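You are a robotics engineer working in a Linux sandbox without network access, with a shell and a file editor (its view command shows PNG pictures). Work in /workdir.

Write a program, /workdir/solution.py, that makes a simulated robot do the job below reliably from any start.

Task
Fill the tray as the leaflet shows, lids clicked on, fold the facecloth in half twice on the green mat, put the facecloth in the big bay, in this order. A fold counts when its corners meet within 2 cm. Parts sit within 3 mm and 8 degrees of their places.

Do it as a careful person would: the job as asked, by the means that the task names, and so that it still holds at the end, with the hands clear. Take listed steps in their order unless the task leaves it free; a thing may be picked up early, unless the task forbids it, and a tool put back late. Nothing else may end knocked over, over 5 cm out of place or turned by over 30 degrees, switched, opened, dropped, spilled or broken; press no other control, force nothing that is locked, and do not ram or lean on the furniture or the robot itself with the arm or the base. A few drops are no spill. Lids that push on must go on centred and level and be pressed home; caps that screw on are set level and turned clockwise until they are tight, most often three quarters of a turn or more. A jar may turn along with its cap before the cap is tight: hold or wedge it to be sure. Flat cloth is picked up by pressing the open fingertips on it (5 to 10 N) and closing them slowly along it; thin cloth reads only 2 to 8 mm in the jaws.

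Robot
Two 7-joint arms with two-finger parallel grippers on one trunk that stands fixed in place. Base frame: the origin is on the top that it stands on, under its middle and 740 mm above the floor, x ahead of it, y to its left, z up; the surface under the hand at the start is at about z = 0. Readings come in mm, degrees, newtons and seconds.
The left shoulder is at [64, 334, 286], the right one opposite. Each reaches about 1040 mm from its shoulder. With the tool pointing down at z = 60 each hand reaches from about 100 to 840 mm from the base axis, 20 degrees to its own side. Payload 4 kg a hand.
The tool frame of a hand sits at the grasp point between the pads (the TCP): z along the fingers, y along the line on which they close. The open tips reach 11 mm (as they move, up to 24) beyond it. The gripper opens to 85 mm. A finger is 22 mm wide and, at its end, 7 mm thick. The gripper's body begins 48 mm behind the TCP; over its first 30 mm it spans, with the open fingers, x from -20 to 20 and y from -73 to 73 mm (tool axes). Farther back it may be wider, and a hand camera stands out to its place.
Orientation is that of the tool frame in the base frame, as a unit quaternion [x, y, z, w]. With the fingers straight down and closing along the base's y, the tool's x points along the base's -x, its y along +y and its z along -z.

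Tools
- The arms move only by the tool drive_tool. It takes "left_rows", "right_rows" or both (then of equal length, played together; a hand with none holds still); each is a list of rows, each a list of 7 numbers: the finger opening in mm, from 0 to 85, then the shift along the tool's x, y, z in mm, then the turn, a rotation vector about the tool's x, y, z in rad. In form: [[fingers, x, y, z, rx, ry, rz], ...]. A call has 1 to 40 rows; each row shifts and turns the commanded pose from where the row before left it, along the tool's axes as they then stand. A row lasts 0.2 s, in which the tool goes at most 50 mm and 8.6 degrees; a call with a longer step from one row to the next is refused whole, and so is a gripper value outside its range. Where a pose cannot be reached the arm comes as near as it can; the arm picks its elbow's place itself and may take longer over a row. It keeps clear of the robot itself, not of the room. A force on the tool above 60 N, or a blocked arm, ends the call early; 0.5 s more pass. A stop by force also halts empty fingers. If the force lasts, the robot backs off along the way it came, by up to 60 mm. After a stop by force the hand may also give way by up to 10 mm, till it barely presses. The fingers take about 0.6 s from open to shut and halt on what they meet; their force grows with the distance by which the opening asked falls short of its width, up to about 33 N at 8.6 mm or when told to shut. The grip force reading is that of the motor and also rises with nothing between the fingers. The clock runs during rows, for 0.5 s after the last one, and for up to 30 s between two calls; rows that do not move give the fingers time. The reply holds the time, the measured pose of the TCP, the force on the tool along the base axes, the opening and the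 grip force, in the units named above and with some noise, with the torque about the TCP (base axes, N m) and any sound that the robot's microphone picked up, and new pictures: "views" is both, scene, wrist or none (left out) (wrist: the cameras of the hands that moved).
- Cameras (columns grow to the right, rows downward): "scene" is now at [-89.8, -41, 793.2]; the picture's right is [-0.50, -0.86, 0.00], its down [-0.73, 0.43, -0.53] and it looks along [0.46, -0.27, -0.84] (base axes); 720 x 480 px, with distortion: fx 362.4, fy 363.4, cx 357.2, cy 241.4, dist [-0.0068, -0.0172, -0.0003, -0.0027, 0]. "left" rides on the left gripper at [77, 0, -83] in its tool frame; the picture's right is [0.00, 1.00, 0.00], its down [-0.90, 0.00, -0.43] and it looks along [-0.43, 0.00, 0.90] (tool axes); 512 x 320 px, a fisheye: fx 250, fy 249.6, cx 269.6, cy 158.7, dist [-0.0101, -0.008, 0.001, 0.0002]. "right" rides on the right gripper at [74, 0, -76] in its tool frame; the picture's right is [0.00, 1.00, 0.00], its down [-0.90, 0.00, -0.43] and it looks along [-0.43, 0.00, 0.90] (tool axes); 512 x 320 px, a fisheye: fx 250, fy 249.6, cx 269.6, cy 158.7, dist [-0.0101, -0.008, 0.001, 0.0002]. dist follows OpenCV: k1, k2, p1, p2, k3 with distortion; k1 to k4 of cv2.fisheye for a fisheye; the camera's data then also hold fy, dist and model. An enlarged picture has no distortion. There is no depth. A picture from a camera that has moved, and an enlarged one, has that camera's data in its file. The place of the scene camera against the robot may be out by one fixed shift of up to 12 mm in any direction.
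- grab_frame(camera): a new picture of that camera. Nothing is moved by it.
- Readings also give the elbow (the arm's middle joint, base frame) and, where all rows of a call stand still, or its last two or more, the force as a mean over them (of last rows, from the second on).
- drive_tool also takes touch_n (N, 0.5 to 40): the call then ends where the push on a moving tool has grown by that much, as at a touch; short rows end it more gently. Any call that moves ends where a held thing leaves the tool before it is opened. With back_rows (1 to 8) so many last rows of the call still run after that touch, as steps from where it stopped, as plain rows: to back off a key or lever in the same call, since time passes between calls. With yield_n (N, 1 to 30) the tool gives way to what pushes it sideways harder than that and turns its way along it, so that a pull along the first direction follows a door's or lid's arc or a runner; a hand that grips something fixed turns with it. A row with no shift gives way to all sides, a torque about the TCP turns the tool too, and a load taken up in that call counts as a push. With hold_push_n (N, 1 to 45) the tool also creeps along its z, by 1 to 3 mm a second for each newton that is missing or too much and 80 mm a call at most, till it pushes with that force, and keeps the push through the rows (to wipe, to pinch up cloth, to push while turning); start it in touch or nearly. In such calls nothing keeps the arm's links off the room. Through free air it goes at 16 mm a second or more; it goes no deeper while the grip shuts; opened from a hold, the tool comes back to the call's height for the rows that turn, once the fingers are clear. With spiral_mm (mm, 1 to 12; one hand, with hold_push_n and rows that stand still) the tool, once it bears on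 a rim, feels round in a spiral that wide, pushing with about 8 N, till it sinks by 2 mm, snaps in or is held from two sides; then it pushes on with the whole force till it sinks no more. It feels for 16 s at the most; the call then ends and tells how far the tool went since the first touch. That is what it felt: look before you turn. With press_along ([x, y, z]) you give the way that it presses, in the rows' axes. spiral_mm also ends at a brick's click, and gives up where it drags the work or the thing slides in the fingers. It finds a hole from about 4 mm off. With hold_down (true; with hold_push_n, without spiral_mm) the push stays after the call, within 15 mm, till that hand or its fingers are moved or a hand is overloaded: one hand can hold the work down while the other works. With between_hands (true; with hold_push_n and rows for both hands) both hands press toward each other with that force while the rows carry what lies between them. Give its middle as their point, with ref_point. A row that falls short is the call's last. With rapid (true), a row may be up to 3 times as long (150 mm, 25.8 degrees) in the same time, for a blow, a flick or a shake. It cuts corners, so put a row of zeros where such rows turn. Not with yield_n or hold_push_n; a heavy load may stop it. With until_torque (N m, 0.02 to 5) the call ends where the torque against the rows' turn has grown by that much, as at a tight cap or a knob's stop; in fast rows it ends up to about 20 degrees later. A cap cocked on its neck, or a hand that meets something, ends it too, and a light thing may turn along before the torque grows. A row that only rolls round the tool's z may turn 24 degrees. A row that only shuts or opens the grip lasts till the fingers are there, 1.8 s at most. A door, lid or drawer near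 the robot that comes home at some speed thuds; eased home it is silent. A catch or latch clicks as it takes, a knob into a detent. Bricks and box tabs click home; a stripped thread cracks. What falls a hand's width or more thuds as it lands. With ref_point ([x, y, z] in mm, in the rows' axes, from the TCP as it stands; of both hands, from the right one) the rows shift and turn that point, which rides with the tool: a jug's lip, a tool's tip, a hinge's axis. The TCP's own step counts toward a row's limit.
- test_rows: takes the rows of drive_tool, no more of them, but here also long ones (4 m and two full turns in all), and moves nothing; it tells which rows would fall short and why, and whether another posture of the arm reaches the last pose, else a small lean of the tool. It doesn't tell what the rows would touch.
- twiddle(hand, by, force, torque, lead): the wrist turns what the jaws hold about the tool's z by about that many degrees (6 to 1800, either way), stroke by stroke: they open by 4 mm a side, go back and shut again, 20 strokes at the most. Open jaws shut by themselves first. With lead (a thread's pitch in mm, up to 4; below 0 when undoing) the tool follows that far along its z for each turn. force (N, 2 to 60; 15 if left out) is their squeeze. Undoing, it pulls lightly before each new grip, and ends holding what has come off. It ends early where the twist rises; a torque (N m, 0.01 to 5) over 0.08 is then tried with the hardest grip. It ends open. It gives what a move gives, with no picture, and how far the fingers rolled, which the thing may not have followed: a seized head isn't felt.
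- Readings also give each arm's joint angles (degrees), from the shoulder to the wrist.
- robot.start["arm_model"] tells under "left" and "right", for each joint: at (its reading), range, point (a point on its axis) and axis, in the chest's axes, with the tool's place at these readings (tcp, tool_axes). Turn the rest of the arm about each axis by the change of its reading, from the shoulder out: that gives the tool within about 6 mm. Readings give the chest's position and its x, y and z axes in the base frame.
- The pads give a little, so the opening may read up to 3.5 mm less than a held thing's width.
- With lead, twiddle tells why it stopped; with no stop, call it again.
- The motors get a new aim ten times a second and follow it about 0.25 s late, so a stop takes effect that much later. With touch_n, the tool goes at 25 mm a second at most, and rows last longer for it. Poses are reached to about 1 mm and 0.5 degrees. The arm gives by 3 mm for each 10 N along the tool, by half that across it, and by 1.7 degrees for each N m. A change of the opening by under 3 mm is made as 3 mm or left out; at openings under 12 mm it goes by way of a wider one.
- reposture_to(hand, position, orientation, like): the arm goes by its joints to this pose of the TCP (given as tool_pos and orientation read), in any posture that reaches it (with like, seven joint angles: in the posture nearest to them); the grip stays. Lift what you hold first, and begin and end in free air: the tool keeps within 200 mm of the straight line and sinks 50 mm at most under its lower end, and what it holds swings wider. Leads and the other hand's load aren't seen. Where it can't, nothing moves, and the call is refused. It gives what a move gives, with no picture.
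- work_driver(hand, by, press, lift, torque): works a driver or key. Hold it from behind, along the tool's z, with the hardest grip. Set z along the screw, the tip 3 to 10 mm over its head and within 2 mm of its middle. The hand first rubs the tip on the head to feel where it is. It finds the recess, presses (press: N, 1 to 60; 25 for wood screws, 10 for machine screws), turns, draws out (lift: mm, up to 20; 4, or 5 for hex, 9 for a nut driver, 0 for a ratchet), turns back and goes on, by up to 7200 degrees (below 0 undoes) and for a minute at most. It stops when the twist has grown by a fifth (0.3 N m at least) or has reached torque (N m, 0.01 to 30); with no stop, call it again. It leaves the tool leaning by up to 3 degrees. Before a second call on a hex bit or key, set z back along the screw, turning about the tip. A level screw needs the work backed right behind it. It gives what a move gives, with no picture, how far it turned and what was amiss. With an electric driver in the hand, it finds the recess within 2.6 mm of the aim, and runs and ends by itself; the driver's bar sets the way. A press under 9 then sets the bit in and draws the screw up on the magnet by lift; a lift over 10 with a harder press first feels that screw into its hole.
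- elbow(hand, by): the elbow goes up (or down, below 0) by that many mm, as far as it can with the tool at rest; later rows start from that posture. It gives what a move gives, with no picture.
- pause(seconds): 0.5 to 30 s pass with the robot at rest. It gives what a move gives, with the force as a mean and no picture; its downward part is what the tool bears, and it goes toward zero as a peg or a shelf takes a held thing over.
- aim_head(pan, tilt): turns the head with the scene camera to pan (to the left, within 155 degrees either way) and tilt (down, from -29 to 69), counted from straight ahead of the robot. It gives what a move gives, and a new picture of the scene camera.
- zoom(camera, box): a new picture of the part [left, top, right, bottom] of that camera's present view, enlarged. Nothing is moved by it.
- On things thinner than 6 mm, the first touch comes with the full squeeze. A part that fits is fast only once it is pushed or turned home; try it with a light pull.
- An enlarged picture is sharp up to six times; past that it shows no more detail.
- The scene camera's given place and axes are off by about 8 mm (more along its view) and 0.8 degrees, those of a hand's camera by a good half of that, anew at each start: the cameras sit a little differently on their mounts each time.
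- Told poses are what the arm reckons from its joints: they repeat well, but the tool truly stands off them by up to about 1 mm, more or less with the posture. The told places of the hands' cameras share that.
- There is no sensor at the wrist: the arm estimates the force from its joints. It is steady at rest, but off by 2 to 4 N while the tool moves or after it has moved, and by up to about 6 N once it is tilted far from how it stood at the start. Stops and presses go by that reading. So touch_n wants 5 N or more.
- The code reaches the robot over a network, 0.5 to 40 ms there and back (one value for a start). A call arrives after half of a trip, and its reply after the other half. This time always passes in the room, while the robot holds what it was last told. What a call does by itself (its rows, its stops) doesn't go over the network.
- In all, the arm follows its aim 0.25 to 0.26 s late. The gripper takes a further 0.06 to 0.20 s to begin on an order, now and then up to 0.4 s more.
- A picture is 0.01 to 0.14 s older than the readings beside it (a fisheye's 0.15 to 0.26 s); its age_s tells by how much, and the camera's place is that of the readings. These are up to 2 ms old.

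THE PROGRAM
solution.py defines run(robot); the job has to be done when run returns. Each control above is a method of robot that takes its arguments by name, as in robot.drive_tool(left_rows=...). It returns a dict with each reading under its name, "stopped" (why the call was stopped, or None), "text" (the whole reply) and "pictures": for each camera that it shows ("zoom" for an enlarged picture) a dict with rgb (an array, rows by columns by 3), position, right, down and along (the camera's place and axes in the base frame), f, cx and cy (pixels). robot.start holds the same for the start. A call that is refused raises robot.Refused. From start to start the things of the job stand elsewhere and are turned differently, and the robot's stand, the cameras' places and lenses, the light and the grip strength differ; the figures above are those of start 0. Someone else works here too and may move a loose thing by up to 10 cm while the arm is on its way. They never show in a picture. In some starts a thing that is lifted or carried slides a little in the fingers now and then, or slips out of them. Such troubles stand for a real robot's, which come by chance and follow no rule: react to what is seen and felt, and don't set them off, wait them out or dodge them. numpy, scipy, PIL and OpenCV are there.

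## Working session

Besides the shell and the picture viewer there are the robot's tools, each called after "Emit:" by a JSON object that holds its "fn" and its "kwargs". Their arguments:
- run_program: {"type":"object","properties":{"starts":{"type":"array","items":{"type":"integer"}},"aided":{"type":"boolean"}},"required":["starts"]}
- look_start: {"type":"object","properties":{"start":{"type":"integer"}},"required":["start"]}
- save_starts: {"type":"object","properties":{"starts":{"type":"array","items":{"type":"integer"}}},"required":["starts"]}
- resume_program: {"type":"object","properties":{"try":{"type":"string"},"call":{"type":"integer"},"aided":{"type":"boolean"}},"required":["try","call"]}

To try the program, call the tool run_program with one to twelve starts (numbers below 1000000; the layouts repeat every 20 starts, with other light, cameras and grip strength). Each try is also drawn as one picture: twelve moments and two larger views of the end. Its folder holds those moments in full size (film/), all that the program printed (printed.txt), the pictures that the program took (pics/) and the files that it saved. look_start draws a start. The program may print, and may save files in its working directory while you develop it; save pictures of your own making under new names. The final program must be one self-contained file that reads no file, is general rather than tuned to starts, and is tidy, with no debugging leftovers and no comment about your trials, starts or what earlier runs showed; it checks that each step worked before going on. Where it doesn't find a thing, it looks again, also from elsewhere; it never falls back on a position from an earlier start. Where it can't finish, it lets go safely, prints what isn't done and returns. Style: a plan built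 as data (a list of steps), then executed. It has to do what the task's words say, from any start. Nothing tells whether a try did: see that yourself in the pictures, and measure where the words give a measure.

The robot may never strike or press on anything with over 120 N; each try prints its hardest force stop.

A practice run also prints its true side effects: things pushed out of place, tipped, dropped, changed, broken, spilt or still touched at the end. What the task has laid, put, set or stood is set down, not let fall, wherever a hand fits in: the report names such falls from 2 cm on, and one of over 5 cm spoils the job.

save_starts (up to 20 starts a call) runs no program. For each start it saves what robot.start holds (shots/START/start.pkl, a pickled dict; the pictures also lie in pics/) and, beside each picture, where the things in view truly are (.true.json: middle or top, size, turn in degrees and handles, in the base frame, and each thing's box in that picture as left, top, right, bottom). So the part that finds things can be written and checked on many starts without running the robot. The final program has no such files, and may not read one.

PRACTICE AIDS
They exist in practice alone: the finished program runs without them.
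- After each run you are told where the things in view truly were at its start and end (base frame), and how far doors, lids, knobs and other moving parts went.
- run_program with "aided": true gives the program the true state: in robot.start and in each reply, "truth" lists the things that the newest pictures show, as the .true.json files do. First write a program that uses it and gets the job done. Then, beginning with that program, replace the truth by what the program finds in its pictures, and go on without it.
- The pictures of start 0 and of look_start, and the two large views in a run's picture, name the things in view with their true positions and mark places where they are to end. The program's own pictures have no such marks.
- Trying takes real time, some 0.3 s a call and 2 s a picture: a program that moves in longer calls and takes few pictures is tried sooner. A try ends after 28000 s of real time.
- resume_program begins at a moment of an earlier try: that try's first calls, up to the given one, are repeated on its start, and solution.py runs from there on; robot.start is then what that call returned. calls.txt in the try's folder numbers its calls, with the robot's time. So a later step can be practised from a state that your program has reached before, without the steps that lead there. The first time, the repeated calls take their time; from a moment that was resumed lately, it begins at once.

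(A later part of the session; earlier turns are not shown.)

```bash
cd /workdir && cat src/g_cloth.py | head -520
```

```text
# ---------------------------------------------------------------- seeing the cloth

PINK = (0.26, -0.04)
CLOTH_SIDE = 300.0
STRIP_GAP, SQUARE_GAP = 15.5, 18.7     # The most that corners may seem apart after the first and the second fold.


def largest_outline(mask):
    outlines = cv2.findContours(mask, cv2.RETR_EXTERNAL, cv2.CHAIN_APPROX_NONE)[0]
    return max(outlines, key=cv2.contourArea, default=np.zeros((1, 1, 2), np.int32))[:, 0]


def box_round(points):
    """The smallest rectangle round these points: its pose, turned by 45 degrees at most, and its size."""
    (x, y), size, angle = cv2.minAreaRect(np.float32(points[:, :2]))
    return standing(x, y, 0, wrap(angle, 90)), np.array(size if abs(wrap(angle, 180)) < 45 else size[::-1])


@dataclass
class Tip:
    """A point that sticks out of the outline, the way inward, its likeness to a corner and its place on the outline."""
    at: np.ndarray
    inward: np.ndarray
    squareness: float
    mark: float


class Spread:
    """The cloth's outline as seen from above, in the mat's frame, on a map with a cell for each millimetre."""
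    HALF = 450

    def __init__(self, bench, views, level=3.0):
        cells = np.stack(np.meshgrid(*[np.arange(-self.HALF, self.HALF)] * 2), -1)
        ground = bench.poses[MAT] @ np.insert(cells.astype(float), 2, level, -1)
        on_mat = np.all(np.abs(cells) < MAT.shape.size[:2] / 2 - 13, -1)
        pink, pale, shown = np.zeros((3, *on_mat.shape))
        for view in views:
            clear = open_pixels(view).copy()
            for shape, pose in (*view.other_hand, *((t.shape, bench.poses[t]) for t in (MAST, ARM_FOOT, LEAFLET))):
                clear &= ~silhouette(view, shape, pose, 2)
            red, yellow, light = np.moveaxis(tint_map(view), 2, 0)
            layers = np.dstack([(red > PINK[0]) & (yellow < PINK[1] + 0.15 * red), (red > -0.1) & (light > -0.5), clear])
            seen = sample((layers & clear[..., None]).astype(np.float32), view.project(ground))
            pink, pale, shown = pink + seen[..., 0], pale + seen[..., 1], shown + seen[..., 2]
        pink = cv2.morphologyEx(np.uint8(pink > 0.55 * shown), cv2.MORPH_OPEN, disc(1))
        striped = (pale > 0.55 * shown) & on_mat & (cv2.dilate(pink, disc(14)) > 0)
        bridged = (cv2.morphologyEx(pink, cv2.MORPH_CLOSE, disc(16)) > 0) & ~on_mat
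        mask = cv2.morphologyEx(np.uint8((pink > 0) | striped | bridged), cv2.MORPH_CLOSE, disc(3))
        outline = largest_outline(mask)
        self.area = cv2.contourArea(outline)
        self.outline = np.insert(outline.astype(float) - self.HALF, 2, 0, -1)
        self.sure = cv2.erode(np.uint8(shown > 0.9), disc(5))[outline[:, 1], outline[:, 0]] > 0
        smooth = ndimage.gaussian_filter1d(self.outline, 3, axis=0, mode="wrap")
        self.marks = np.linalg.norm(smooth - np.roll(smooth, 1, 0), axis=1).cumsum()

    def run_from(self, index, way, first=8, last=45):
        """The straight line through a stretch of the outline: a point, its direction and the stretch's waviness."""
        points = self.outline[(index + way * np.arange(first, last)) % len(self.outline)]
        _, sizes, directions = np.linalg.svd(points - points.mean(0), full_matrices=False)
        return points.mean(0), directions[0] * np.sign(directions[0] @ (points[-1] - points[0])), sizes[1] / 6

    def tips(self):
        before, after = (unit(np.roll(self.outline, k, 0) - self.outline) for k in (22, -22))
        sharp = (1 + np.sum(before * after, 1)) * (np.cross(before, after)[:, 2] > 0) * self.sure
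        sharp = ndimage.gaussian_filter1d(sharp, 2, mode="wrap")
        found = []
        for index in np.flatnonzero((sharp == ndimage.maximum_filter1d(sharp, 35, mode="wrap")) & (sharp > 0.15)):
            (p, one, wavy), (q, two, other_wavy) = (self.run_from(index, way) for way in (-1, 1))
            angle, at = np.degrees(np.arccos(np.clip(one @ two, -1, 1))), self.outline[index]
            crossing = p + one * np.linalg.lstsq(np.column_stack([one, -two]), q - p, rcond=None)[0][0]
            flaws = [(angle - 88) / 20, max(wavy, other_wavy) / 2, norm(crossing - at) / 7]
            found.append(Tip(crossing if flaws[2] < 1 else at, unit(before[index] + after[index]),
                             float(np.exp(-0.5 * np.sum(np.square(flaws)))), self.marks[index]))
        return found

    def hem(self, side=1):
        """The two corners, left first, of a whole edge that lies bare on the far (1) or near (-1) side; or None."""
        best, pair = 0.2, None
        for first, second in itertools.permutations(self.tips, 2):
            span, length = second.at - first.at, (second.mark - first.mark) % self.marks[-1]
            square = min(first.inward @ toward(heading(span) - 45), second.inward @ toward(heading(span) - 135))
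            if (abs(length - CLOTH_SIDE) < 40 and norm(span) > 0.85 * length and abs(heading(span * side)) < 55
                    and square > 0.82 and min(first.squareness, second.squareness) > best):
                best, pair = min(first.squareness, second.squareness), (first, second)[::side]
        return pair

    def rough_hem(self):
        """The two far tips, left first, of a cloth that lies mostly open; or None."""
        if self.area < 0.6 * CLOTH_SIDE ** 2 or not self.tips:
            return None
        left, right = (self.trailing(way)[0] for way in (135, 45))
        return (left, right) if 210 < norm(right.at - left.at) < 320 and abs(heading(right.at - left.at)) < 55 else None

    def trailing(self, way):
        """The tips, first those that lie farthest this way."""
        return sorted(self.tips, key=lambda tip: -tip.at @ toward(way) - 25 * tip.squareness)

    def beside(self, tip, distance):
        """The two points of the outline at this distance from a tip, the near one first."""
        points = []
        for mark in np.array([tip.mark - distance, tip.mark + distance]) % self.marks[-1]:
            index = np.searchsorted(self.marks, mark)
            points.append(Tip(self.outline[index], toward(heading(self.run_from(index, 1, -20, 20)[1]) - 90), 0, mark))
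        return sorted(points, key=lambda point: point.at[1])

    def tip_near(self, point):
        return min(self.tips, key=lambda tip: norm(tip.at - point) - 40 * tip.squareness, default=None)

    def extent(self, corner, way, beside):
        """Where the cloth begins and ends along a way from a corner, a little to one side of that line."""
        along, aside = np.array([way, beside]) @ (self.outline - corner).T
        ends = [along[(np.abs(aside - np.percentile(aside, 10) - 28) < 10) & half] for half in (along < 75, along > 75)]
        return [float(np.median(end)) if len(end) else np.nan for end in ends]

    def box(self):
        return box_round(self.outline)


def refit_left_camera(bench):
    """Corrects the left camera's mount for the ways in which it will look at the cloth."""
    hand, tray = bench.rig.left, bench.poses[TRAY]
    views = [hand.look(tray.at, 260)]
    views += [bench.look_from(hand, tray @ point, tray.yaw + facing)
              for point, facing in (([-170, 60, 130], 0), ([-300, 70, 390], 90))]
    log('before', hand.mount)
    fit_mount(views, TRAY.shape, tray, (6, 4, 3, 2, 1, 1), True)
    log('refit', hand.mount)


def find_mat(bench):
    """Finds the mat as the largest green patch that has a mat's measures."""
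    hand, tray = bench.rig.left, bench.poses[TRAY]
    for point in ([-330, 70, 390], [-300, 20, 450], [-400, 120, 450], [-280, 160, 450]):
        view = bench.look_from(hand, tray @ point, tray.yaw + 90)
        outline = largest_outline(cv2.morphologyEx(np.uint8(paint_map(view, "mat") > 0.3), cv2.MORPH_CLOSE, disc(2)))
        pose, size = box_round(tray.inverse @ view.on_level(outline, 0))
        log('mat', size, terr(bench.rig, MAT, tray @ pose))
        if np.abs(size - MAT.shape.size[:2]).max() < 25:
            bench.poses[MAT] = tray @ pose
            return
    raise StepFailed("the green mat was not found")


def watch_cloth(bench, hand, level=3.0):
    """Looks down on the mat."""
    mat = bench.poses[MAT]
    hand.fingers = 85.0
    point = [-20 if hand is bench.rig.left else 80, 75, 390]
    spread = Spread(bench, [bench.look_from(hand, mat @ point, mat.yaw + 90)], level)
    log('  see', show_spread(bench, spread))
    return spread


def edge_inset(bench, view, corner, way, beside):
    """How far from the outline's corner, along a way, the innermost layer's edge shows as a dark line."""
    depths, lengths, slopes = np.arange(-3, 85, 0.5), np.arange(-20.0, 20), np.linspace(-0.4, 0.4, 17)
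    offsets = depths[:, None, None] + slopes[:, None] * lengths
    points = bench.poses[MAT] @ (corner + offsets[..., None] * way + (lengths[:, None] + 42) * beside)
    red = sample(np.log(view.rgb[..., 0].astype(np.float32) + 8), view.project(points))
    red = ndimage.gaussian_filter1d(red.reshape(len(depths), len(slopes), 2, -1).mean(-1), 1, axis=0)
    darkness = (np.minimum(red[:-12], red[12:]) - red[6:-6]).min(-1)
    best = darkness.max(1)
    lines = np.flatnonzero((best > 0.03) & (best == ndimage.maximum_filter1d(best, 13)))
    log('   lines', [(int(depths[k + 6]), round(float(best[k]), 2)) for k in lines])
    return max((depths[k + 6] - 20 * slopes[darkness[k].argmax()] for k in lines), default=0.0)


@dataclass
class OpenCorner:
    """Where the lowest layer's corner lies under a fold, the ways from it to the fold's spine and along the hem, how
    far it is from the spine, and where the outline of all layers has its corner."""
    at: np.ndarray
    to_spine: np.ndarray
    along_hem: np.ndarray
    depth: float = None
    outer: np.ndarray = None


def corner_gap(bench, hand, corner, level):
    """Measures how far the layers' corners lie apart. Once its depth is known, the lowest is found from the spine."""
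    mat, ways = bench.poses[MAT], np.array([corner.to_spine, corner.along_hem])
    hand.fingers = 85.0
    bench.travel(hand, hand.leaned(mat @ (corner.at - ways.sum(0) * 70 + [0, -80, 300]), mat.yaw + 90))
    view = hand.look(mat @ (corner.at + ways.sum(0) * 65), 125)
    spread = Spread(bench, [view], level)
    (hem, spine), (side, other_side) = spread.extent(corner.at, *ways), spread.extent(corner.at, *ways[::-1])
    if not np.isfinite([hem, spine, side]).all():
        return np.inf
    corner.outer = corner.at + [hem, side] @ ways
    overhang, overhang_aside = (spine - hem - corner.depth, 0) if corner.depth else (-hem, -side - 1)
    corner.depth = spine
    inset, inset_aside = (edge_inset(bench, view, corner.outer + UP * (level + 3), *order) for order in (ways, ways[::-1]))
    widening = other_side - side - CLOTH_SIDE / 2 - 2 if len(bench.open_corners) == 1 else 0
    log('  gap', hand.side, 'hem %.0f side %.0f length %.0f width %.0f depth %.0f over %.0f' % (hem, side, spine - hem, other_side - side, corner.depth, overhang), np.array([inset, inset_aside]), cloth_truth(bench))
    return max(np.hypot(inset + 1, 5), np.hypot(max(overhang, inset - overhang), max(overhang_aside, inset_aside, widening)))


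# ---------------------------------------------------------------- handling the cloth

PINCH, SMALL_PINCH = 48.0, 30.0
ONE_LAYER = 7.5
CORNER_MARGIN = 16.0
SHEAR = 8.0     # The first fold is laid this far aside, since the second one shifts the layers the other way.
PATIENCE = 3000.0
TO_TIPS = Pose((0, 0, 24))


def fingertips(bench, hand):
    return bench.poses[MAT].inverse @ (hand.pose @ TO_TIPS.at)


def facing_of(bench, hand):
    return wrap(split_axes(hand.pose.axes)[0] - bench.poses[MAT].yaw)


def arm_room(bench, hand, pose):
    """Above 0 where the arm reaches the pose and the hand is well clear of the right arm's foot."""
    room = hand.slack(pose) - 6
    for shape in (hand.wrist, gripper_shape(40)):
        if room > 0:
            room = min(room, gap_between(shape, pose, ARM_FOOT.shape, bench.poses[ARM_FOOT], 31) - 30)
    return room


def holding_pose(bench, hand, point, facing):
    """The most upright pose with the fingertips at this point of the mat's frame."""
    mat = bench.poses[MAT]
    ways = hand.outward(mat @ point) + 180, bench.rig.right.outward(mat @ point)
    poses = [Pose(mat @ point, hand_axes(mat.yaw + facing, lean, way)) @ TO_TIPS.inverse
             for lean in range(0, 53, 4) for way in ways]
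    room = functools.partial(arm_room, bench, hand)
    return next((pose for pose in poses if room(pose) > 0), None) or max(poses, key=room)


def pinching_pose(bench, hand, point, way, opening, slant=0):
    """The handiest pose with one fingertip at a point of the mat's frame and the other this way from it; or None."""
    mat = bench.poses[MAT]
    options = []
    for flip, lean in itertools.product((-90, 90), range(-32, 33, 4)):
        facing = mat.yaw + way + flip
        axes = turn(toward(mat.yaw + way - 90) * np.radians(slant)) @ hand_axes(facing, lean, facing)
        pose = Pose(mat @ (point + toward(way) * opening / 2), axes) @ TO_TIPS.inverse
        if abs(wrap(way + flip - 10)) < 115:
            options.append((abs(lean) + 0.1 * abs(wrap(way + flip - 20)), pose))
    for _, pose in sorted(options, key=lambda option: option[0]):
        ends = [pose, pose.raised(60), pose.shifted(toward(mat.yaw + way) * opening / 2)]
        if all(arm_room(bench, hand, end) > 0 and hand.gap_to_other(end) > 22 for end in ends) and all(
                bench.hand_gap(hand, pose.raised(12), width, [MAT], 6) > 5 for width in (opening, opening / 2, 0)):
            return pose
    return None


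def pinch(bench, hand, point, ways, opening=PINCH, slant=0, press=True):
    """Sets the open fingertips on the cloth and draws the one at `point` to the other; None if out of reach."""
    for way in ways:
        pose = pinching_pose(bench, hand, point, way, opening, slant)
        if pose:
            break
    else:
        return None
    hand.fingers = opening
    hand.move(*plan_route(bench, hand, pose.raised(60), None), pose.raised(16))
    if norm(hand.pose.at - pose.raised(16).at) > 8:
        back_away(bench, hand)
        return None
    hand.move(pose.raised(-6 if press else 0), speed=SLOW, touch_n=6)
    log('  touch', fingertips(bench, hand)[2], hand.force[2])
    rows = round(opening / 4)
    step = toward(bench.poses[MAT].yaw + way) @ pose.axes * (opening - 4) / 2 / rows
    closing = [[width, *step, 0, 0, 0] for width in np.linspace(opening, 0, rows + 1)[1:]]
    hand.fingers = 0.0
    pressing = dict(hold_push_n=7, press_along=(-UP @ pose.axes).tolist()) if press else {}
    bench.rig.drive({hand: [[opening] + [0] * 6] * 2 + closing + [[0] * 7] * 2}, **pressing)
    log('  pinch', hand.side, point[:2], 'way %.0f face %.0f lean %.0f' % (way, facing_of(bench, hand), 180 - pose.tilt), 'z %.1f' % fingertips(bench, hand)[2], 'w', hand.width, cloth_truth(bench))
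    if not holds_cloth(hand):
        let_go(hand)
    return holds_cloth(hand)


def pinch_top_layer(bench, hand, point, layers):
    """Closes the fingers ever lower on a stack of layers that rests at this point, till they catch the top one."""
    heights = np.linspace(4.8 * layers, 2.2 * layers, 4)
    return any(pinch(bench, hand, point + UP * height, [90, 0], SMALL_PINCH, press=False) for height in heights)


def holds_cloth(hand):
    return hand.fingers == 0 and hand.width > 1.2


def let_go(*hands):
    """Opens the fingers only a little while they are low, so that they drag nothing."""
    rig = hands[0].rig
    rig.drive({hand: [[width] + [0] * 6 for width in (16, 24, 24)] for hand in hands})
    for height, opening in ((20, 24.0), (50, 60.0)):
        for hand in hands:
            hand.fingers = opening
        rig.move({hand: [hand.pose.raised(height)] for hand in hands}, CARRYING)


def back_away(bench, hand):
    """Draws a hand that the robot has halted near the other arm away from it."""
    hand.shift(toward(hand.other.outward(hand.pose.at)) * 50 + UP * 40, speed=STEADY)


def park(bench, hand):
    point = (355, 0, 240) if hand is bench.rig.right else (-250, 275, 260)
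    if norm(fingertips(bench, hand) - point) > 20:
        bench.travel(hand, holding_pose(bench, hand, point, 30), rest=0)
    hand.tuck_elbow()


def lead(bench, ways, facings, speed=STEADY, **options):
    """Leads the fingertips of hands that hold the cloth through points of the mat's frame."""
    paths = {hand: [holding_pose(bench, hand, *stop) for stop in zip(way, np.broadcast_to(facing, len(way)))]
             for (hand, way), facing in zip(ways.items(), facings)}
    bench.rig.move(paths, speed, **options)
    log('  led', *[(h.width, int(norm(h.pose.at - paths[h][-1].at))) for h in ways], cloth_truth(bench))
    halted = "touch_n" not in options and any(norm(hand.pose.at - paths[hand][-1].at) > 45 for hand in ways)
    if halted or not all(holds_cloth(hand) for hand in ways):
        raise Slipped


def side_by_side(rig, span, way, frame=standing(20, 0)):
    """The points for both hands to follow a way of (y, z) points across the mat, this far apart."""
    return {hand: frame @ [(side * span / 2, y, z) for y, z in way] for hand, side in ((rig.left, -1), (rig.right, 1))}


def hand_line(bench):
    return fingertips(bench, bench.rig.right) - fingertips(bench, bench.rig.left)


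def far_limit(bench):
    """How far across the mat the cloth may lie without touching the leaflet."""
    foot = bench.poses[MAT].inverse @ bench.poses[LEAFLET] @ LEAFLET.shape.cloud
    return float(foot[np.abs(foot[:, 0]) < 190, 1].min(initial=210)) - 5


def draw_out(bench, hand):
    """Lifts the cloth with one hand and lays it out so that its lowest corner trails; returns the way that it points."""
    if hand is bench.rig.left:
        facing, lift, way = 20, [(60, 90, 400), (225, 70, 425)], [(140, 85, 310), (-235, 215, 40)]
    else:
        facing, lift, way = -10, [(20, 100, 410), (-110, 150, 410)], [(110, 30, 235), (190, -10, 90)]
    lead(bench, {hand: [np.maximum(fingertips(bench, hand), [-200, 40, 180]), *lift]}, [facing], FAST)
    lead(bench, {hand: way}, [facing], 180)
    return heading(np.subtract(*way))


def hang_between(bench, span, across, height, right_facing=0):
    """Lifts the cloth with both hands, swinging them round each other, till it hangs free at this place across the mat.
    The hands twist its corners as little as they can; returns how they face."""
    rig, line = bench.rig, hand_line(bench)
    hands, shares = (rig.left, rig.right), np.array([0.15, 0.45, 0.75, 1, 1])
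    middle, gap = fingertips(bench, rig.left) + line / 2, rig.left.gap_to_other(rig.left.pose)
    middles = middle + ([20, across, 0] - middle) * shares[:, None] ** 2
    middles[:, 2] = 140, 240, 300, max(height, 300), height
    halves = np.array([toward(heading(line) * (1 - share)) * span / 2 for share in shares])
    ways, now = dict(zip(hands, (middles - halves, middles + halves))), [facing_of(bench, hand) for hand in hands]
    wished = np.array([wrap(now[0] - heading(line)), right_facing])

    def turns(ends):
        return [start + (end - start) * shares for start, end in zip(now, ends)]

    def is_clear(ends):
        poses = (map(functools.partial(holding_pose, bench, hand), ways[hand], facings)
                 for hand, facings in zip(hands, turns(ends)))
        return all(rig.left.gap_to_other(*pair) > min(gap - 6, 18) for pair in zip(*poses))

    options = sorted(itertools.product(range(-90, 91, 30), range(-60, 61, 30)), key=lambda ends: norm(wrap(ends - wished)))
    facings = next(filter(is_clear, options), (90, 0))
    lead(bench, ways, turns(facings), 170)
    return facings


def lay_out(bench, height, near, right_facing):
    """Draws the cloth taut between both hands and lays it toward the robot, so that its lowest corners trail."""
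    rig, far = bench.rig, far_limit(bench)
    facings = hang_between(bench, float(np.clip(norm(hand_line(bench)) - 4, 175, 320)), far, height, right_facing)
    lead(bench, side_by_side(rig, 335, [(far, height)]), facings, SLOW, touch_n=5)
    log('  lay', facings[0], norm(hand_line(bench)), facings, rig.left.force, rig.right.force)
    span = max(norm(hand_line(bench)) - 16, 175)
    lead(bench, side_by_side(rig, span, [(far - 15, height - 8), (near + 15, height - 140), (near, 85)]), facings, 180)


def pinch_tip(bench, hand, tips, opening=PINCH):
    """Pinches the first of these tips that the hand reaches; tells whether it then holds the cloth, or None."""
    for tip in tips:
        side = np.copysign(1, wrap(heading(fingertips(bench, hand.other) - tip.at) - heading(tip.inward)))
        ways = heading(tip.inward) - side * np.array([42, -42, 20, -20, 0])
        caught = pinch(bench, hand, tip.at + tip.inward * 17, ways, opening)
        if caught is not None:
            return caught
    return None


def take_corner(bench, spread):
    """Gets one of the cloth's own corners into the right hand: one that lies bare, or else the one that trails when
    the left hand draws the cloth out."""
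    left, right, way = bench.rig.left, bench.rig.right, 150
    bare = [tip for tip in spread.trailing(60) if tip.squareness > 0.75]
    if bare and spread.area > 0.3 * CLOTH_SIDE ** 2:
        park(bench, left)
        if pinch_tip(bench, right, bare):
            if right.width < ONE_LAYER:
                return
            let_go(right)
        spread = None
    for _ in range(7):
        park(bench, right)
        tips, spread = (spread or watch_cloth(bench, left)).trailing(way), None
        if not pinch_tip(bench, left, tips, SMALL_PINCH):
            way += 80
            continue
        way = draw_out(bench, left)
        caught = any(pinch_tip(bench, right, watch_cloth(bench, right).trailing(way)[:1]) for _ in range(2))
        let_go(left)
        park(bench, left)
        if caught:
            return
    raise StepFailed("no corner of the facecloth could be caught")


def open_cloth(bench, spread):
    """The right hand keeps a corner. The left takes an edge, and then the corner that trails: a neighbour of the first."""
    left, right = bench.rig.left, bench.rig.right
    take_corner(bench, spread)
    way, by_edge = draw_out(bench, right), True
    for _ in range(4):
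        spread = watch_cloth(bench, left)
        tips = spread.trailing(way)
        if by_edge and spread.area < 0.295 * CLOTH_SIDE ** 2:
            break
        if tips and by_edge:
            tips = [*spread.beside(tips[0], 100), *spread.beside(tips[0], 60)]
        caught = pinch_tip(bench, left, tips if by_edge else tips[:2])
        if caught is None:
            park(bench, left)
            way, by_edge = draw_out(bench, right), True
        elif caught:
            lay_out(bench, *((240, 0, -60) if by_edge else (290, -15, 60)))
            if not by_edge:
                break
            let_go(left)
            way, by_edge = 70, False
    let_go(*filter(holds_cloth, (left, right)))


def put_cloth_down(bench):
    """After a slip or a halt: lowers what the hands still hold toward the middle of the mat and lets it go."""
    hands = [hand for hand in (bench.rig.left, bench.rig.right) if holds_cloth(hand)]
    for hand in {bench.rig.left, bench.rig.right}.difference(hands):
        hand.fingers = 60.0
        park(bench, hand)
    if hands:
        shift = [20, 60, 70] - np.mean([fingertips(bench, hand) for hand in hands], 0)
        with contextlib.suppress(Slipped):
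            lead(bench, {hand: [fingertips(bench, hand) + shift] for hand in hands},
                 [facing_of(bench, hand) for hand in hands])
        let_go(*hands)


def take_hem(bench, corners, inset, opening, slant):
    """Pinches a hem at both corners; tells whether both hands hold it."""
    for hand, corner, other in zip((bench.rig.left, bench.rig.right), corners, corners[::-1]):
        side = np.copysign(1, wrap(heading(corner.inward) - heading(other.at - corner.at)))
        way = heading(corner.inward) + side * 45
        point = corner.at + toward(way) * inset + toward(way - side * 90) * CORNER_MARGIN
        if not pinch(bench, hand, point, [way, way - side * 20], opening, slant):
            if holds_cloth(hand.other):
                let_go(hand.other)
            return False
    return True


def lay_away(bench):
    """Lays a held hem down on the far side, so that the other one lies bare on the near side."""
    rig, span, far = bench.rig, norm(hand_line(bench)) + 2, far_limit(bench) - 25
    facings = hang_between(bench, span, -10, 264)
    if span < 255:
        lead(bench, side_by_side(rig, 275, [(-10, 264)]), facings, SLOW, touch_n=5)
        span = max(span, norm(hand_line(bench)) - 10)
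    lead(bench, side_by_side(rig, span, [(far, 257 - 0.7 * far), (far, 80)]), facings, 180)
    let_go(rig.left, rig.right)


def see_corner(bench, hand, expected, inward):
    """Looks past a hand that holds the cloth for a corner that lies on the mat; returns its place or None."""
    tip = Spread(bench, [hand.look(bench.poses[MAT] @ (expected + inward * 50), 120)], 5).tip_near(expected)
    log('  corner', hand.side, tip and tip.at[:2], cloth_truth(bench))
    return tip.at if tip and norm(tip.at - expected) < 50 else None


def see_hem(bench, hem):
    """Both hands' cameras find the hem that lies about here; returns its frame or None."""
    ends = [see_corner(bench, hand, hem @ [side * CLOTH_SIDE / 2, 0, 0], toward(hem.yaw - 90 - side * 30))
            for hand, side in ((bench.rig.left, -1), (bench.rig.right, 1))]
    if any(end is None for end in ends) or not -12 < norm(ends[1] - ends[0]) - CLOTH_SIDE < 20:
        return None
    return standing(*ends[1], heading(ends[1] - ends[0])) @ standing(-CLOTH_SIDE / 2, 0)


def fold_hem_over(bench):
    """Lays half of the cloth down and brings the held corners onto the other two; tells whether they meet.
    If they do not, the far hem is left bare."""
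    rig, hands = bench.rig, (bench.rig.left, bench.rig.right)
    span, far = CLOTH_SIDE - 2 * CORNER_MARGIN, min(far_limit(bench), 162)
    facings = hang_between(bench, span, far, 281)
    lead(bench, side_by_side(rig, span, [(-26, 132)]), facings, 180, rest=1)
    hem = max(hand.width for hand in hands) < ONE_LAYER + 1.5 and see_hem(bench, standing(20, far - 10))
    if not hem:
        lead(bench, side_by_side(rig, span, [(-23, 80)]), facings)
        let_go(*hands)
        return False
    for way in ([(-135, 105), (-88, 68), (-58, 36)], [(-40, 23)], [(-36, 18)]):
        lead(bench, side_by_side(rig, span, way, hem @ standing(-SHEAR, 0)), [hem.yaw] * 2, CARRYING, rest=1)
        hem = see_hem(bench, hem) or hem
    let_go(*hands)
```

```bash
cd /workdir && sed -n 520,760p src/g_cloth.py; cat src/h_plan.py
```

```text
    let_go(*hands)
    bench.open_corners = [OpenCorner(hem @ [side * CLOTH_SIDE / 2, 0, 0], -hem.axes[:, 1], -side * hem.axes[:, 0])
                          for side in (-1, 1)]
    gap = max(corner_gap(bench, *pair, 6) for pair in zip(hands, bench.open_corners))
    log('GAP', 6, gap, true_gap(bench))
    if gap < STRIP_GAP:
        return True
    bench.open_corners = []
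    park(bench, rig.right)
    if pinch_top_layer(bench, rig.left, hem @ [0, -70, 0], 2):
        lead(bench, {rig.left: hem @ [(0, -90, 75), (0, -150, 95), (0, -180, 75)]}, [facing_of(bench, rig.left)], CARRYING)
        let_go(rig.left)
    return False


def fetch_cloth(bench):
    """Takes a cloth that was folded or stowed amiss by its top layer, and draws it out over the mat."""
    right, mat = bench.rig.right, bench.poses[MAT]
    park(bench, bench.rig.left)
    for aside in ([0, 10, 0], [20, -15, 0], [-20, -15, 0], [40, 10, 0]):
        right.fingers = 85.0
        point = Spread(bench, [bench.look_from(right, mat @ [150, 70, 420], mat.yaw + 90)], 15).outline.mean(0) + aside
        if pinch_top_layer(bench, right, at_height(point, BIG_BAY.at[2] * bench.is_over_tray(mat @ point)), 4):
            with contextlib.suppress(Slipped):
                draw_out(bench, right)
                bench.open_corners = []
            let_go(right)
        if not bench.open_corners:
            return


def first_fold(bench):
    """Works the cloth open till a hem lies bare on the far side, then on the near side, and folds that one over."""
    if bench.open_corners:
        fetch_cloth(bench)
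    bare = setbacks = 0
    while bench.rig.readings["t"] < PATIENCE:
        park(bench, bench.rig.right)
        spread = watch_cloth(bench, bench.rig.left)
        bench.rig.left.tuck_elbow()
        hem = bare and spread.hem(bare)
        if not hem:
            hem, bare, setbacks = spread.rough_hem(), 1, setbacks + 1
        hem = setbacks < 3 and hem
        log('stage', setbacks, bare if hem else 0, save(bench, 'stage'), bench.rig.readings['t'])
        try:
            if not hem or not take_hem(bench, hem, *((14, 44, 0) if bare > 0 else (-3, 42, 3))):
                open_cloth(bench, watch_cloth(bench, bench.rig.left) if hem else spread)
                bare, setbacks = 1, 0
            elif bare > 0:
                lay_away(bench)
                bare = -1
            elif fold_hem_over(bench):
                return
            else:
                bare, setbacks = 1, setbacks + 1
        except Slipped:
            put_cloth_down(bench)
            bare = 0
    raise StepFailed("the first fold did not come right")


def second_fold(bench):
    """The right hand takes the right end of the strip and lays it on the left one."""
    right, (start, end) = bench.rig.right, bench.open_corners
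    hem = standing(*start.at, heading(start.along_hem))
    left_end, right_end = (hem.inverse @ [start.outer, end.outer])[:, 0]
    park(bench, bench.rig.left)
    if not pinch(bench, right, hem @ [right_end + 3, -60, 0], [hem.yaw + 180], 48, 5):
        raise Slipped
    way = [(right_end - 66, 50), (right_end - 110, 94), (left_end + 148, 107), (left_end + 92, 78), (left_end + 48, 34)]
    lead(bench, {right: hem @ [(x, -59, z) for x, z in way]}, [facing_of(bench, right)], CARRYING, rest=2)
    log('  tip', fingertips(bench, right))
    let_go(right)
    park(bench, right)
    bench.open_corners = [OpenCorner(hem @ [5, 0, 0], hem.axes[:, 0], -hem.axes[:, 1])]
    gap = corner_gap(bench, bench.rig.left, bench.open_corners[0], 12)
    log('GAP', 12, gap, true_gap(bench))
    if gap > SQUARE_GAP:
        raise StepFailed("the corners of the second fold do not meet")


def stow_cloth(bench):
    """Draws the folded cloth by its spine over the tray's wall into the big bay."""
    right, corner = bench.rig.right, bench.open_corners[0]
    bay = bench.poses[MAT].inverse @ bench.poses[TRAY] @ BIG_BAY
    spine = standing(*corner.at, heading(corner.to_spine)) @ standing(corner.depth, -76)
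    park(bench, bench.rig.left)
    if not pinch(bench, right, spine @ [8, 0, 0], [spine.yaw + 180], 46, 12):
        raise Slipped
    way = [spine @ (-15, 0, 35), *(bay @ [(-150, 0, 45), (-60, 0, 45), (35, 0, 42), (52, 0, 16)])]
    lead(bench, {right: way}, [90 + bay.yaw], CARRYING)
    let_go(right)
    gap = corner_gap(bench, right, OpenCorner(bay @ (-74, 78, -8), bay.axes[:, 0], -bay.axes[:, 1], corner.depth + 2), 20)
    outline = bay.inverse @ Spread(bench, [right.look(bench.poses[MAT] @ bay.at, 170)], 28).outline
    log('STOWED', gap, true_gap(bench), outline.min(0), outline.max(0))
    if np.any(np.abs(outline[:, :2]) > BIG_BAY_SIZE / 2 + 8):
        raise StepFailed("the facecloth does not lie within the big bay")
    if gap > SQUARE_GAP:
        raise StepFailed("the facecloth's corners do not meet in the big bay")


# ---------------------------------------------------------------- the plan

@dataclass(frozen=True)
class Step:
    """If its action fails, the plan goes on from `back` steps before it, `retries` times at most."""
    name: str
    action: object
    back: int = 0
    retries: int = 1


def clear_hands(bench):
    """Sets down what the hands still hold, and takes them away from the work."""
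    hand = bench.rig.right
    if MAT in bench.poses:
        put_cloth_down(bench)
        for either in (hand, hand.other):
            park(bench, either)
        return
    if hand.width > hand.fingers + 1.5:
        hand.move(Pose(at_height(hand.pose.at, 25), hand.pose.axes), speed=SLOW, touch_n=6)
        hand.set_fingers(min(hand.width + 12, 85))
    hand.move(hand.drawn_in(Pose(at_height(hand.pose.at, 240), hand.pose.axes)), speed=STEADY)


PLAN = [
    Step("find the tray", find_tray),
    Step("find the leaflet", find_leaflet),
    Step("find the parts", find_parts),
    Step("set the left camera on the tray", post_watcher),
    *(Step(f"put the {seat.part.name} in its place", functools.partial(put_in_place, seat=seat)) for seat in SEATS),
    Step("check the filled tray", check_tray),
    Step("set the left camera for the cloth", refit_left_camera),
    Step("find the green mat", find_mat),
    Step("fold the facecloth in half", first_fold),
    Step("fold it in half again", second_fold, back=1, retries=4),
    Step("find the big bay", check_tray),
    Step("put the facecloth in the big bay", stow_cloth, back=3, retries=3),
    Step("check the packed tray", check_tray),
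]


def run(robot):
    bench = Bench(Rig(robot))
    failures, done = [0] * len(PLAN), 0
    while done < len(PLAN):
        step = PLAN[done]
        try:
            log('STEP', step.name, NCALL[0], bench.rig.readings['t'], time.time() - T0, save(bench, step.name), TAG.__setitem__(0, step.name))
            step.action(bench)
            done += 1
        except StepFailed as reason:
            print(f"Could not {step.name}: {reason}.")
            log('FAILED', reason)
            failures[done] += 1
            if failures[done] > step.retries:
                break
            done -= step.back
            with contextlib.suppress(StepFailed):
                clear_hands(bench)
    with contextlib.suppress(StepFailed):
        clear_hands(bench)
    print("Not done: " + "; ".join(step.name for step in PLAN[done:]) + "." if PLAN[done:] else "The job is done.")
    log('END', bench.rig.readings['t'], time.time() - T0)
```

```bash
cd /workdir && for t in fh fc fg ff; do echo "== $t"; python3 $t.py 036 2>&1 | head -50; done
```

```text
== fh
L 036 191 p  -5 t  3.6 w 3.2 depth 164 157 156 tip   4 -41 held [ 7  0 13] off [ -9 -24] n173
L 036 187 p  -6 t  2.5 w 3.6 depth   0 155 158 tip   6 -47 held [10  0 15] off [ -7 -16] n110
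L 036 188 p  -5 t -0.4 w 4.1 depth 162 152 150 tip   5 -38 held [-14  -2   4] off [-15 -15] n231
L 036 188 p  -8 t -0.3 w 4.1 depth 159 152 149 tip   7 -36 held [-8  0 13] off [ -9 -14] n168
L 036 192 p  -5 t  3.8 w 4.0 depth   0 154 151 tip   9 -36 held [-3  0 21] off [ -6 -12] n142
L 036 191 p  -4 t  0.0 w 3.5 depth 159 152 150 tip   6 -36 held [-10   0  22] off [-12 -11] n110
L 036 189 p  -3 t  3.5 w 6.8 depth   0 153 153 tip   5 -39 held [-12   0   4] off [ -7 -10] n142
L 036 191 p  -6 t  0.2 w 4.0 depth 161 151 148 tip   2 -37 held [ 0  0 25] off [-10 -10] n230
L 036 186 p  -7 t -0.1 w 4.9 depth 145 162 150 tip   4 -38 held [-12  -1   3] off [ -9 -10] n110
L 036 192 p  -5 t  2.9 w 4.0 depth   0 151 149 tip   9 -37 held [-13  -1   5] off [-4 -9] n200
L 036 195 p  -5 t  2.7 w 4.0 depth 165 151 151 tip   6 -36 held [-11  -1   4] off [-8 -8] n111
L 036 184 p  -6 t  0.0 w 4.1 depth   0 150 151 tip   5 -36 held [-14  -1   2] off [-8 -8] n170
L 036 194 p  -6 t  2.6 w 4.4 depth   0   0   0 tip   5 -36 held [-9 -1  4] off [-5 -8] n110
L 036 186 p  -5 t  0.4 w 3.0 depth   0 152 148 tip   7 -35 held [-5  0 28] off [-6 -8] n242
L 036 190 p  -6 t  0.2 w 4.0 depth 158 146 146 tip   3 -35 held [-15  -1   3] off [-12  -7] n111
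L 036 187 p  -0 t  0.7 w 6.8 depth   0   0 150 tip   5 -35 held [-12  -1   2] off [-6 -7] n167
L 036 193 p  -4 t  2.6 w 4.4 depth   0 147 146 tip   8 -36 held [-12  -1   6] off [-6 -4] n154
L 036 185 p  -8 t  4.3 w 4.1 depth 134 118 115 tip  -4 -19 held [-10   0   3] off [-16   6] n191
L 036 188 p  -6 t  3.3 w 4.8 depth 113 104 104 tip  -3  -9 held [-13   0   4] off [-16  18] n110
L 036 184 p  -7 t  0.4 w 4.1 depth 127 105 103 tip   1  -5 held [-13   0   2] off [-14  21] n112
R 036 185 p  -5 t  1.9 w 4.9 depth 112 119 141 tip -28 -39 held [13 -2  3] off [-15 -17] n192
R 036 188 p  -4 t  2.2 w 6.5 depth 135 136 137 tip -32 -29 held [13 -1  2] off [-23 -16] n111
R 036 188 p  -2 t  3.6 w 3.2 depth 156 158 159 tip -24 -39 held [-2 -2 -3] off [-28 -12] n169
R 036 187 p  -5 t  2.2 w 5.9 depth 155 156 156 tip -22 -36 held [ 9 -1  1] off [-15  -4] n168
R 036 191 p  -3 t  2.1 w 6.5 depth 155 153 152 tip -24 -36 held [ 7 -1  0] off [-21  -4] n174
R 036 194 p  -5 t  1.8 w 6.8 depth 155 155 155 tip -23 -37 held [11 -1  2] off [-14  -3] n111
R 036 187 p  -4 t  2.0 w 5.9 depth 157 156 156 tip -21 -37 held [9 1 2] off [-17  -3] n111
R 036 192 p  -6 t  1.8 w 4.4 depth 154 149 149 tip -22 -36 held [ 8 -1  1] off [-17  -3] n143
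R 036 186 p  -1 t  2.5 w 4.9 depth 153 149 151 tip -22 -37 held [11  0  2] off [-12  -2] n243
R 036 192 p  -7 t  1.9 w 4.4 depth 152 149 148 tip -22 -35 held [10 -1  2] off [-15  -1] n201
R 036 186 p  -3 t  1.7 w 6.8 depth 155 155 155 tip -24 -39 held [13  0  2] off [-13  -1] n111
R 036 189 p  -5 t  2.1 w 4.8 depth 154 152 152 tip -22 -36 held [11 -1  2] off [-12   0] n143
R 036 191 p  -4 t  2.1 w 4.5 depth 153 152 153 tip -23 -36 held [11  0  2] off [-13   0] n231
R 036 193 p  -5 t  1.9 w 4.8 depth 150 151 149 tip -22 -35 held [10 -1  2] off [-15   0] n155
R 036 190 p  -4 t  1.8 w 6.3 depth 154 156 157 tip -24 -37 held [15  0  3] off [-12   1] n112
R 036 195 p  -1 t  2.3 w 4.0 depth 153 153 154 tip -22 -35 held [11 -1  2] off [-16   1] n112
R 036 184 p  -5 t  1.8 w 4.3 depth   0 156 157 tip -24 -37 held [13 -2  2] off [-14   3] n171
R 036 188 p  -6 t  1.9 w 4.1 depth 153 152 153 tip -23 -37 held [ 1 -1 -1] off [-24   7] n232
R 036 191 p  -3 t  2.1 w 4.0 depth 148 142 143 tip -24 -35 held [  0 -15  -5] off [-27  13] n111
R 036 184 p  -5 t  2.1 w 5.3 depth 112 112 113 tip -26  -6 held [14  0  3] off [-15  26] n113
== fc
036 184 f1 L  -8  -8 R -14   3 | w 7.2 held TR  28   5 BR  70 -18 | TL  -8  -7 TR  -4   3 BR   0   0 z 13 24 max 11 meas  9 | TL -11  -7 TR  -7   0 BR   1  -3 max 13 meas 13
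036 186 f1 L  -9 -10 R -13  -1 | w 8.0 held TR  19  -1 BR  66 -18 | TL  -9 -11 TR -12  -3 BR  -7  -3 z 13 24 max 14 meas 14 | TL  -7 -10 TR  -7  -6 BR   2  -6 max 12 meas 11
036 187 f1 L  -6  -7 R -15  -4 | w 7.6 held TR  22  -3 BR  67 -10 | TL  -6  -7 TR   1  -4 BR   2   0 z 15 24 max 11 meas  8 | TL  -9  -5 TR   0   0 BR   4   4 max 16 meas 13
036 189 f1 L  -7 -10 R -12  -0 | w 7.6 held TR  24  -1 BR  65 -10 | TL  -6  -9 TR  -5  -2 BR   3   0 z 13 19 max 13 meas 11 | TL  -3 -10 TR  -3  -6 BR   8  -3 max 13 meas 13
036 190 f1 L -12  -7 R -12   1 | w 7.9 held TR  15   2 BR  65 -18 | TL -13  -7 TR -14   1 BR  -7   1 z 11 24 max 15 meas 14 | TL -10  -8 TR -10   0 BR   1   2 max 15 meas 10
036 191 f1 L -10 -10 R -13   0 | w 8.0 held TR  19   2 BR  63 -17 | TL -11 -10 TR -11  -1 BR  -7  -1 z 11 26 max 15 meas  8 | TL  -8 -10 TR  -8  -2 BR  -1  -3 max 13 meas  9
036 192 f1 L  -4  -9 R -15  -1 | w 8.4 held TR  22   1 BR  72 -21 | TL  -5  -8 TR  -2   3 BR   3   5 z 10 26 max 15 meas  9 | TL  -4  -6 TR   0   2 BR  10   3 max 17 meas 14
036 193 f1 L  -6  -4 R -15   0 | w 8.5 held TR  26  -0 BR  66  -9 | TL  -5  -3 TR  -3   2 BR   4   2 z 14 26 max 10 meas 12 | TL  -9  -3 TR  -7   0 BR   2   0 max 11 meas 14
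036 194 f1 L  -5  -8 R -14  -3 | w 8.4 held TR  24   4 BR  68  -6 | TL  -5  -7 TR   2   5 BR   5   7 z 13 23 max 17 meas 11 | TL  -4  -8 TR   2   2 BR  11   7 max 21 meas 16
036 195 f1 L  -8  -8 R -16   1 | w 7.2 held TR  28   6 BR  68 -12 | TL  -8  -8 TR   2   3 BR   1   3 z 12 25 max 16 meas 10 | TL -10  -7 TR  -1   5 BR   2   3 max 16 meas 14
== fg
036 184 STOW t 5.42 w 7.9 BLmove   0  -8  -4   0 |  -8  -5  -1 | -11  -7   1 | -11  -7   1 z [11 18 21 33]
036 186 STOW t 5.07 w 10.6 BLmove   0  -9 -12  -7 | -10 -12  -6 |  -7  -7   2 |  -7  -7   2 z [11 17 22 32]
036 187 STOW t 5.57 w 10.1 BLmove  -3  -6   1   2 |  -6   0   3 |  -8   1   5 |  -9   0   4 z [11 19 22 32]
036 189 STOW t 5.15 w 10.0 BLmove   2  -6  -5   3 |  -7  -5   3 |  -3  -3   8 |  -3  -3   8 z [11 17 22 27]
036 190 STOW t 5.75 w 8.2 BLmove   0 -13 -14  -7 | -13 -14  -6 |  -9  -9   2 | -10 -10   1 z [11 16 19 32]
036 191 STOW t 5.66 w 8.8 BLmove  -2 -11 -11  -7 | -11 -11  -6 |  -8  -8   0 |  -8  -8  -1 z [11 16 20 34]
036 192 STOW t 5.36 w 8.4 BLmove   0  -5  -2   3 |  -5  -2   4 |  -4  -1  10 |  -4   0  10 z [11 16 19 34]
036 193 STOW t 5.67 w 9.2 BLmove  -1  -5  -3   4 |  -6  -4   5 |  -9  -7   3 |  -9  -7   2 z [11 16 22 34]
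036 194 STOW t 5.35 w 12.1 BLmove  -1  -5   2   5 |  -5   1   7 |  -3   3  12 |  -4   2  11 z [11 17 21 31]
036 195 STOW t 5.45 w 7.6 BLmove  -7  -9   3   2 |  -8   3   3 | -10   0   2 | -10  -1   2 z [11 17 20 33]
== ff
185* R w4.1 d19 | edge 2:83 w6.7 s334 | L 3:8 w8.4 s256 .46 .31 .35
190  R w4.0 d21 | edge 3:46 w4.0 s290 | L 3:114 w5.0 s223 .44 .40 .36
193* R w3.7 d20 | edge 2:72 w7.8 s334 | L 3:23 w7.0 s247 .45 .33 .36
189  R w4.4 d22 | edge 2:73 w4.0 s321 | L 3:30 w6.8 s246 .59 .32 .38
195  R w6.5 d20 | edge 3:119 w3.2 s183 | L 2:18 w4.0 s273 .32 .32 .40
184  R w4.8 d21 | edge 3:87 w2.4 s245 | L 1:17 w3.6 s170 .33 .70 .52
188* R w7.1 d27 | edge 2:56 w4.8 s334 | L 3:22 w5.6 s221 .47 .35 .65
190* R w4.0 d20 | edge 2:63 w6.3 s334 | L 3:33 w4.0 s249 .52 .37 .66
192* R w4.0 d21 | edge 2:82 w6.4 s273 | L 3:24 w5.2 s241 .36 .37 .66
185  R w4.3 d23 | edge 2:76 w6.7 s333 | L 3:19 w4.3 s231 .55 .43 .68
186* R w4.2 d21 | edge 2:79 w4.6 s334 | L 3:21 w6.1 s244 .65 .37 .70
191* R w4.0 d31 | edge 2:73 w4.8 s334 | L 3:21 w5.2 s223 .39 .36 .70
189* R w4.0 d23 | edge 2:85 w4.8 s333 | L 3:18 w6.4 s244 .63 .34 .71
190  R w5.0 d20 | edge 2:71 w7.9 s313 | L 1:27 w4.3 s261 .37 .40 .71
194  R w4.8 d17 | edge 2:75 w4.8 s333 | L 1:19 w4.8 s269 .51 .43 .71
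184* R w4.1 d20 | edge 2:81 w4.3 s333 | L 3:26 w4.3 s245 .65 .35 .72
193  R w4.1 d31 | edge 2:79 w4.4 s329 | L 1:24 w6.3 s259 .43 .50 .72
194* R w6.4 d20 | edge 2:75 w4.8 s333 | L 3:18 w6.4 s245 .52 .37 .72
186  R w4.2 d17 | edge 2:76 w4.9 s334 | L 1:32 w4.6 s240 .59 .40 .73
187* R w4.0 d19 | edge 2:81 w5.2 s333 | L 3:18 w6.5 s246 .62 .36 .73
192  R w3.6 d20 | edge 2:86 w10.0 s315 | L 1:42 w6.0 s243 .39 .35 .73
195* R w4.0 d33 | edge 2:105 w4.4 s295 | L 3:23 w5.1 s226 .46 .42 .73
```

```bash
cd /workdir && cat lg.sh; grep -n "" runs/036_start184/log.txt | sed -n 45,85p | cut -c1-260
```

```text
#!/bin/bash
# lg.sh RUN FROM_PATTERN starts...
r=$1; p=$2; shift; shift
for s in "$@"; do echo "=== $s"; sed -n "/$p/,\$p" runs/${r}_start$s/log.txt | sed "s/{'name.*'centre'/{/; s/'size': \[[^]]*\], //; s/'foot_top_z'/z/" | cut -c1-150 | grep -E "DROP|SLIPPED|fallen|busy|plan [0-9-]+ [0-9]|gripped|NUDGE|DONE|FAILED|MISSED|MOVED|STOP|END|SPIRAL|seated|Error" ; done
45:stage 0 1 None 213.0
46:  touch 1.81 3.4
47:  pinch left [-127.1 121.9] way -85 face 5 lean 0 z 3.9 w 4.3 n82 T[[-135,93,2],[-96,31,10],[145,4,9],[147,150,7]] D[74 243 146 288] open 0.67 top 29.0 l0:18
48:  touch 2.55 3.2
49:  pinch right [139.7 133.5] way -87 face 3 lean 8 z 4.6 w 4.1 n85 T[[-135,93,2],[-96,31,10],[144,10,9],[149,111,2]] D[74 241 101 285] open 0.63 top 29.0 l0:18 r3:18
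50:  led (4.3, 1) (4.1, 2) n86 T[[-125,-6,244],[-128,-35,27],[163,-29,23],[159,3,235]] D[219 291 214 285] open 0.12 top 275.0 l0:22 r3:30
51:  led (4.3, 1) (4.1, 1) n87 T[[-126,187,64],[-128,10,3],[164,8,3],[160,194,53]] D[188 293 193 286] open 0.65 top 89.0 l0:21 r3:30
52:  tuck right [-8. 15. 22. 97. -6. 68. 17.] [-30. 15. -6. 97. 2. 68. 9.]
53:  see area 0.70 (-130,6|0.9) (-141,200|0.9) (145,235|0.6) (165,6|0.9) n94 T[[-133,201,22],[-128,10,3],[164,8,3],[145,237,4]] D[192 293 230 282] open 0.71 top 29.0 
54:stage 0 -1 None 250.9
55:  touch 0.44 4.7
56:  pinch left [-114.4 2.6] way 89 face -1 lean 3 z 2.4 w 4.1 n97 T[[-136,195,21],[-127,41,5],[163,8,3],[145,237,4]] D[155 292 230 285] open 0.68 top 29.0 l1:14
57:  touch 2.08 1.5
58:  pinch right [148.8 3.1] way 89 face -1 lean 12 z 4.0 w 5.3 n100 T[[-135,195,21],[-127,41,6],[164,41,3],[145,237,5]] D[155 291 197 284] open 0.64 top 29.0 l1:14 r2:14
59:  led (4.1, 1) (4.1, 3) n101 T[[-131,187,13],[-129,163,282],[168,162,281],[159,207,15]] D[270 298 270 291] open 0.12 top 295.0 l1:15 r2:14
60:  led (4.1, 1) (4.1, 1) n102 T[[-129,146,3],[-127,-27,131],[168,-28,135],[164,109,3]] D[215 296 190 296] open 0.6 top 148.0 l1:14 r2:14
61:  corner left [-141.1 156.9] n103 T[[-129,146,3],[-127,-27,131],[168,-28,135],[164,109,3]] D[215 296 190 296] open 0.6 top 148.0 l1:14 r2:14
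62:  corner right [160.6 140.5] n104 T[[-129,146,3],[-127,-27,131],[168,-28,136],[164,109,3]] D[215 296 191 296] open 0.6 top 147.0 l1:14 r2:14
63:  led (4.1, 1) (4.1, 0) n105 T[[-130,146,3],[-148,98,37],[148,83,38],[161,99,3]] D[62 296 41 295] open 0.48 top 50.0 l1:14 r2:15
64:  corner left [-140.1 178.] n106 T[[-130,146,3],[-148,98,37],[148,83,38],[161,99,3]] D[62 296 41 295] open 0.48 top 50.0 l1:14 r2:15
65:  corner right [164.5 127.3] n107 T[[-130,146,3],[-148,98,37],[148,83,38],[161,99,3]] D[62 296 41 295] open 0.48 top 50.0 l1:14 r2:15
66:  led (4.1, 1) (4.1, 0) n108 T[[-129,146,3],[-144,138,25],[148,89,26],[161,99,3]] D[28 297 28 294] open 0.46 top 38.0 l1:14 r2:14
67:  corner left [-133. 179.] n109 T[[-129,146,3],[-144,138,25],[148,89,26],[161,99,3]] D[28 297 28 294] open 0.46 top 38.0 l1:14 r2:14
68:  corner right [164.7 127.8] n110 T[[-129,146,3],[-144,138,25],[148,89,26],[161,99,3]] D[28 297 28 294] open 0.46 top 38.0 l1:14 r2:14
69:  led (4.1, 0) (4.1, 0) n111 T[[-129,146,3],[-142,143,20],[148,94,21],[161,99,3]] D[21 294 23 294] open 0.46 top 34.0 l1:14 r2:14
70:  corner left [-128. 179.] n112 T[[-129,146,3],[-142,143,20],[148,94,21],[161,99,3]] D[21 294 23 294] open 0.46 top 34.0 l1:14 r2:14
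71:  corner right [164.9 127.5] n113 T[[-129,146,3],[-142,143,20],[148,95,21],[161,99,3]] D[21 294 22 294] open 0.46 top 34.0 l1:14 r2:14
72:   lines [(6, 0.14)]
73:   lines []
74:  gap left hem 5 side -4 length 134 width 212 depth 139 over -5 [6. 0.] n118 T[[-129,146,3],[-139,169,25],[150,127,32],[161,99,3]] D[33 291 42 294] open 0.47 top 32.0 
75:   lines []
76:   lines [(9, 0.34)]
77:  gap right hem 6 side -1 length 131 width 233 depth 138 over -6 [0. 12.] n120 T[[-129,146,3],[-139,169,25],[150,127,32],[161,99,3]] D[33 291 42 294] open 0.47 top 32.0 
78:GAP 6 113.53 true [25 30 280 291 294 308] n120
79:  touch 10.31 1.1
80:  pinch left [5. 84.5] way 90 face 0 lean 0 z 10.4 w 0.0 n124 T[[-129,146,3],[-137,169,25],[149,128,32],[160,100,3]] D[33 289 42 293] open 0.47 top 32.0 l0:138
81:  touch 9.01 3.3
82:  pinch left [5. 84.5] way 90 face -0 lean 0 z 8.8 w 4.3 n130 T[[-131,150,3],[-141,173,25],[148,130,30],[155,97,3]] D[33 292 43 291] open 0.44 top 30.0 l0:141
83:  led (4.1, 1) n131 T[[-131,150,3],[-62,92,10],[49,60,16],[155,97,3]] D[91 115 114 291] open 0.54 top 81.0 l2:119
84:  see area 0.56 (-50,-55|0.0) (-149,6|0.5) (-139,163|0.8) (163,97|0.4) (108,-43|0.3) (-26,-68|0.0) n136 T[[-131,150,3],[-64,91,12],[49,60,17],[155,97,3]] D[90 117 114 291] open 0.56 top 43.0 
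85:  tuck left [77. 33. 9. 47. -5. 101. -116.] [91. 36. 43. 47. -24. 104. -105.]
```

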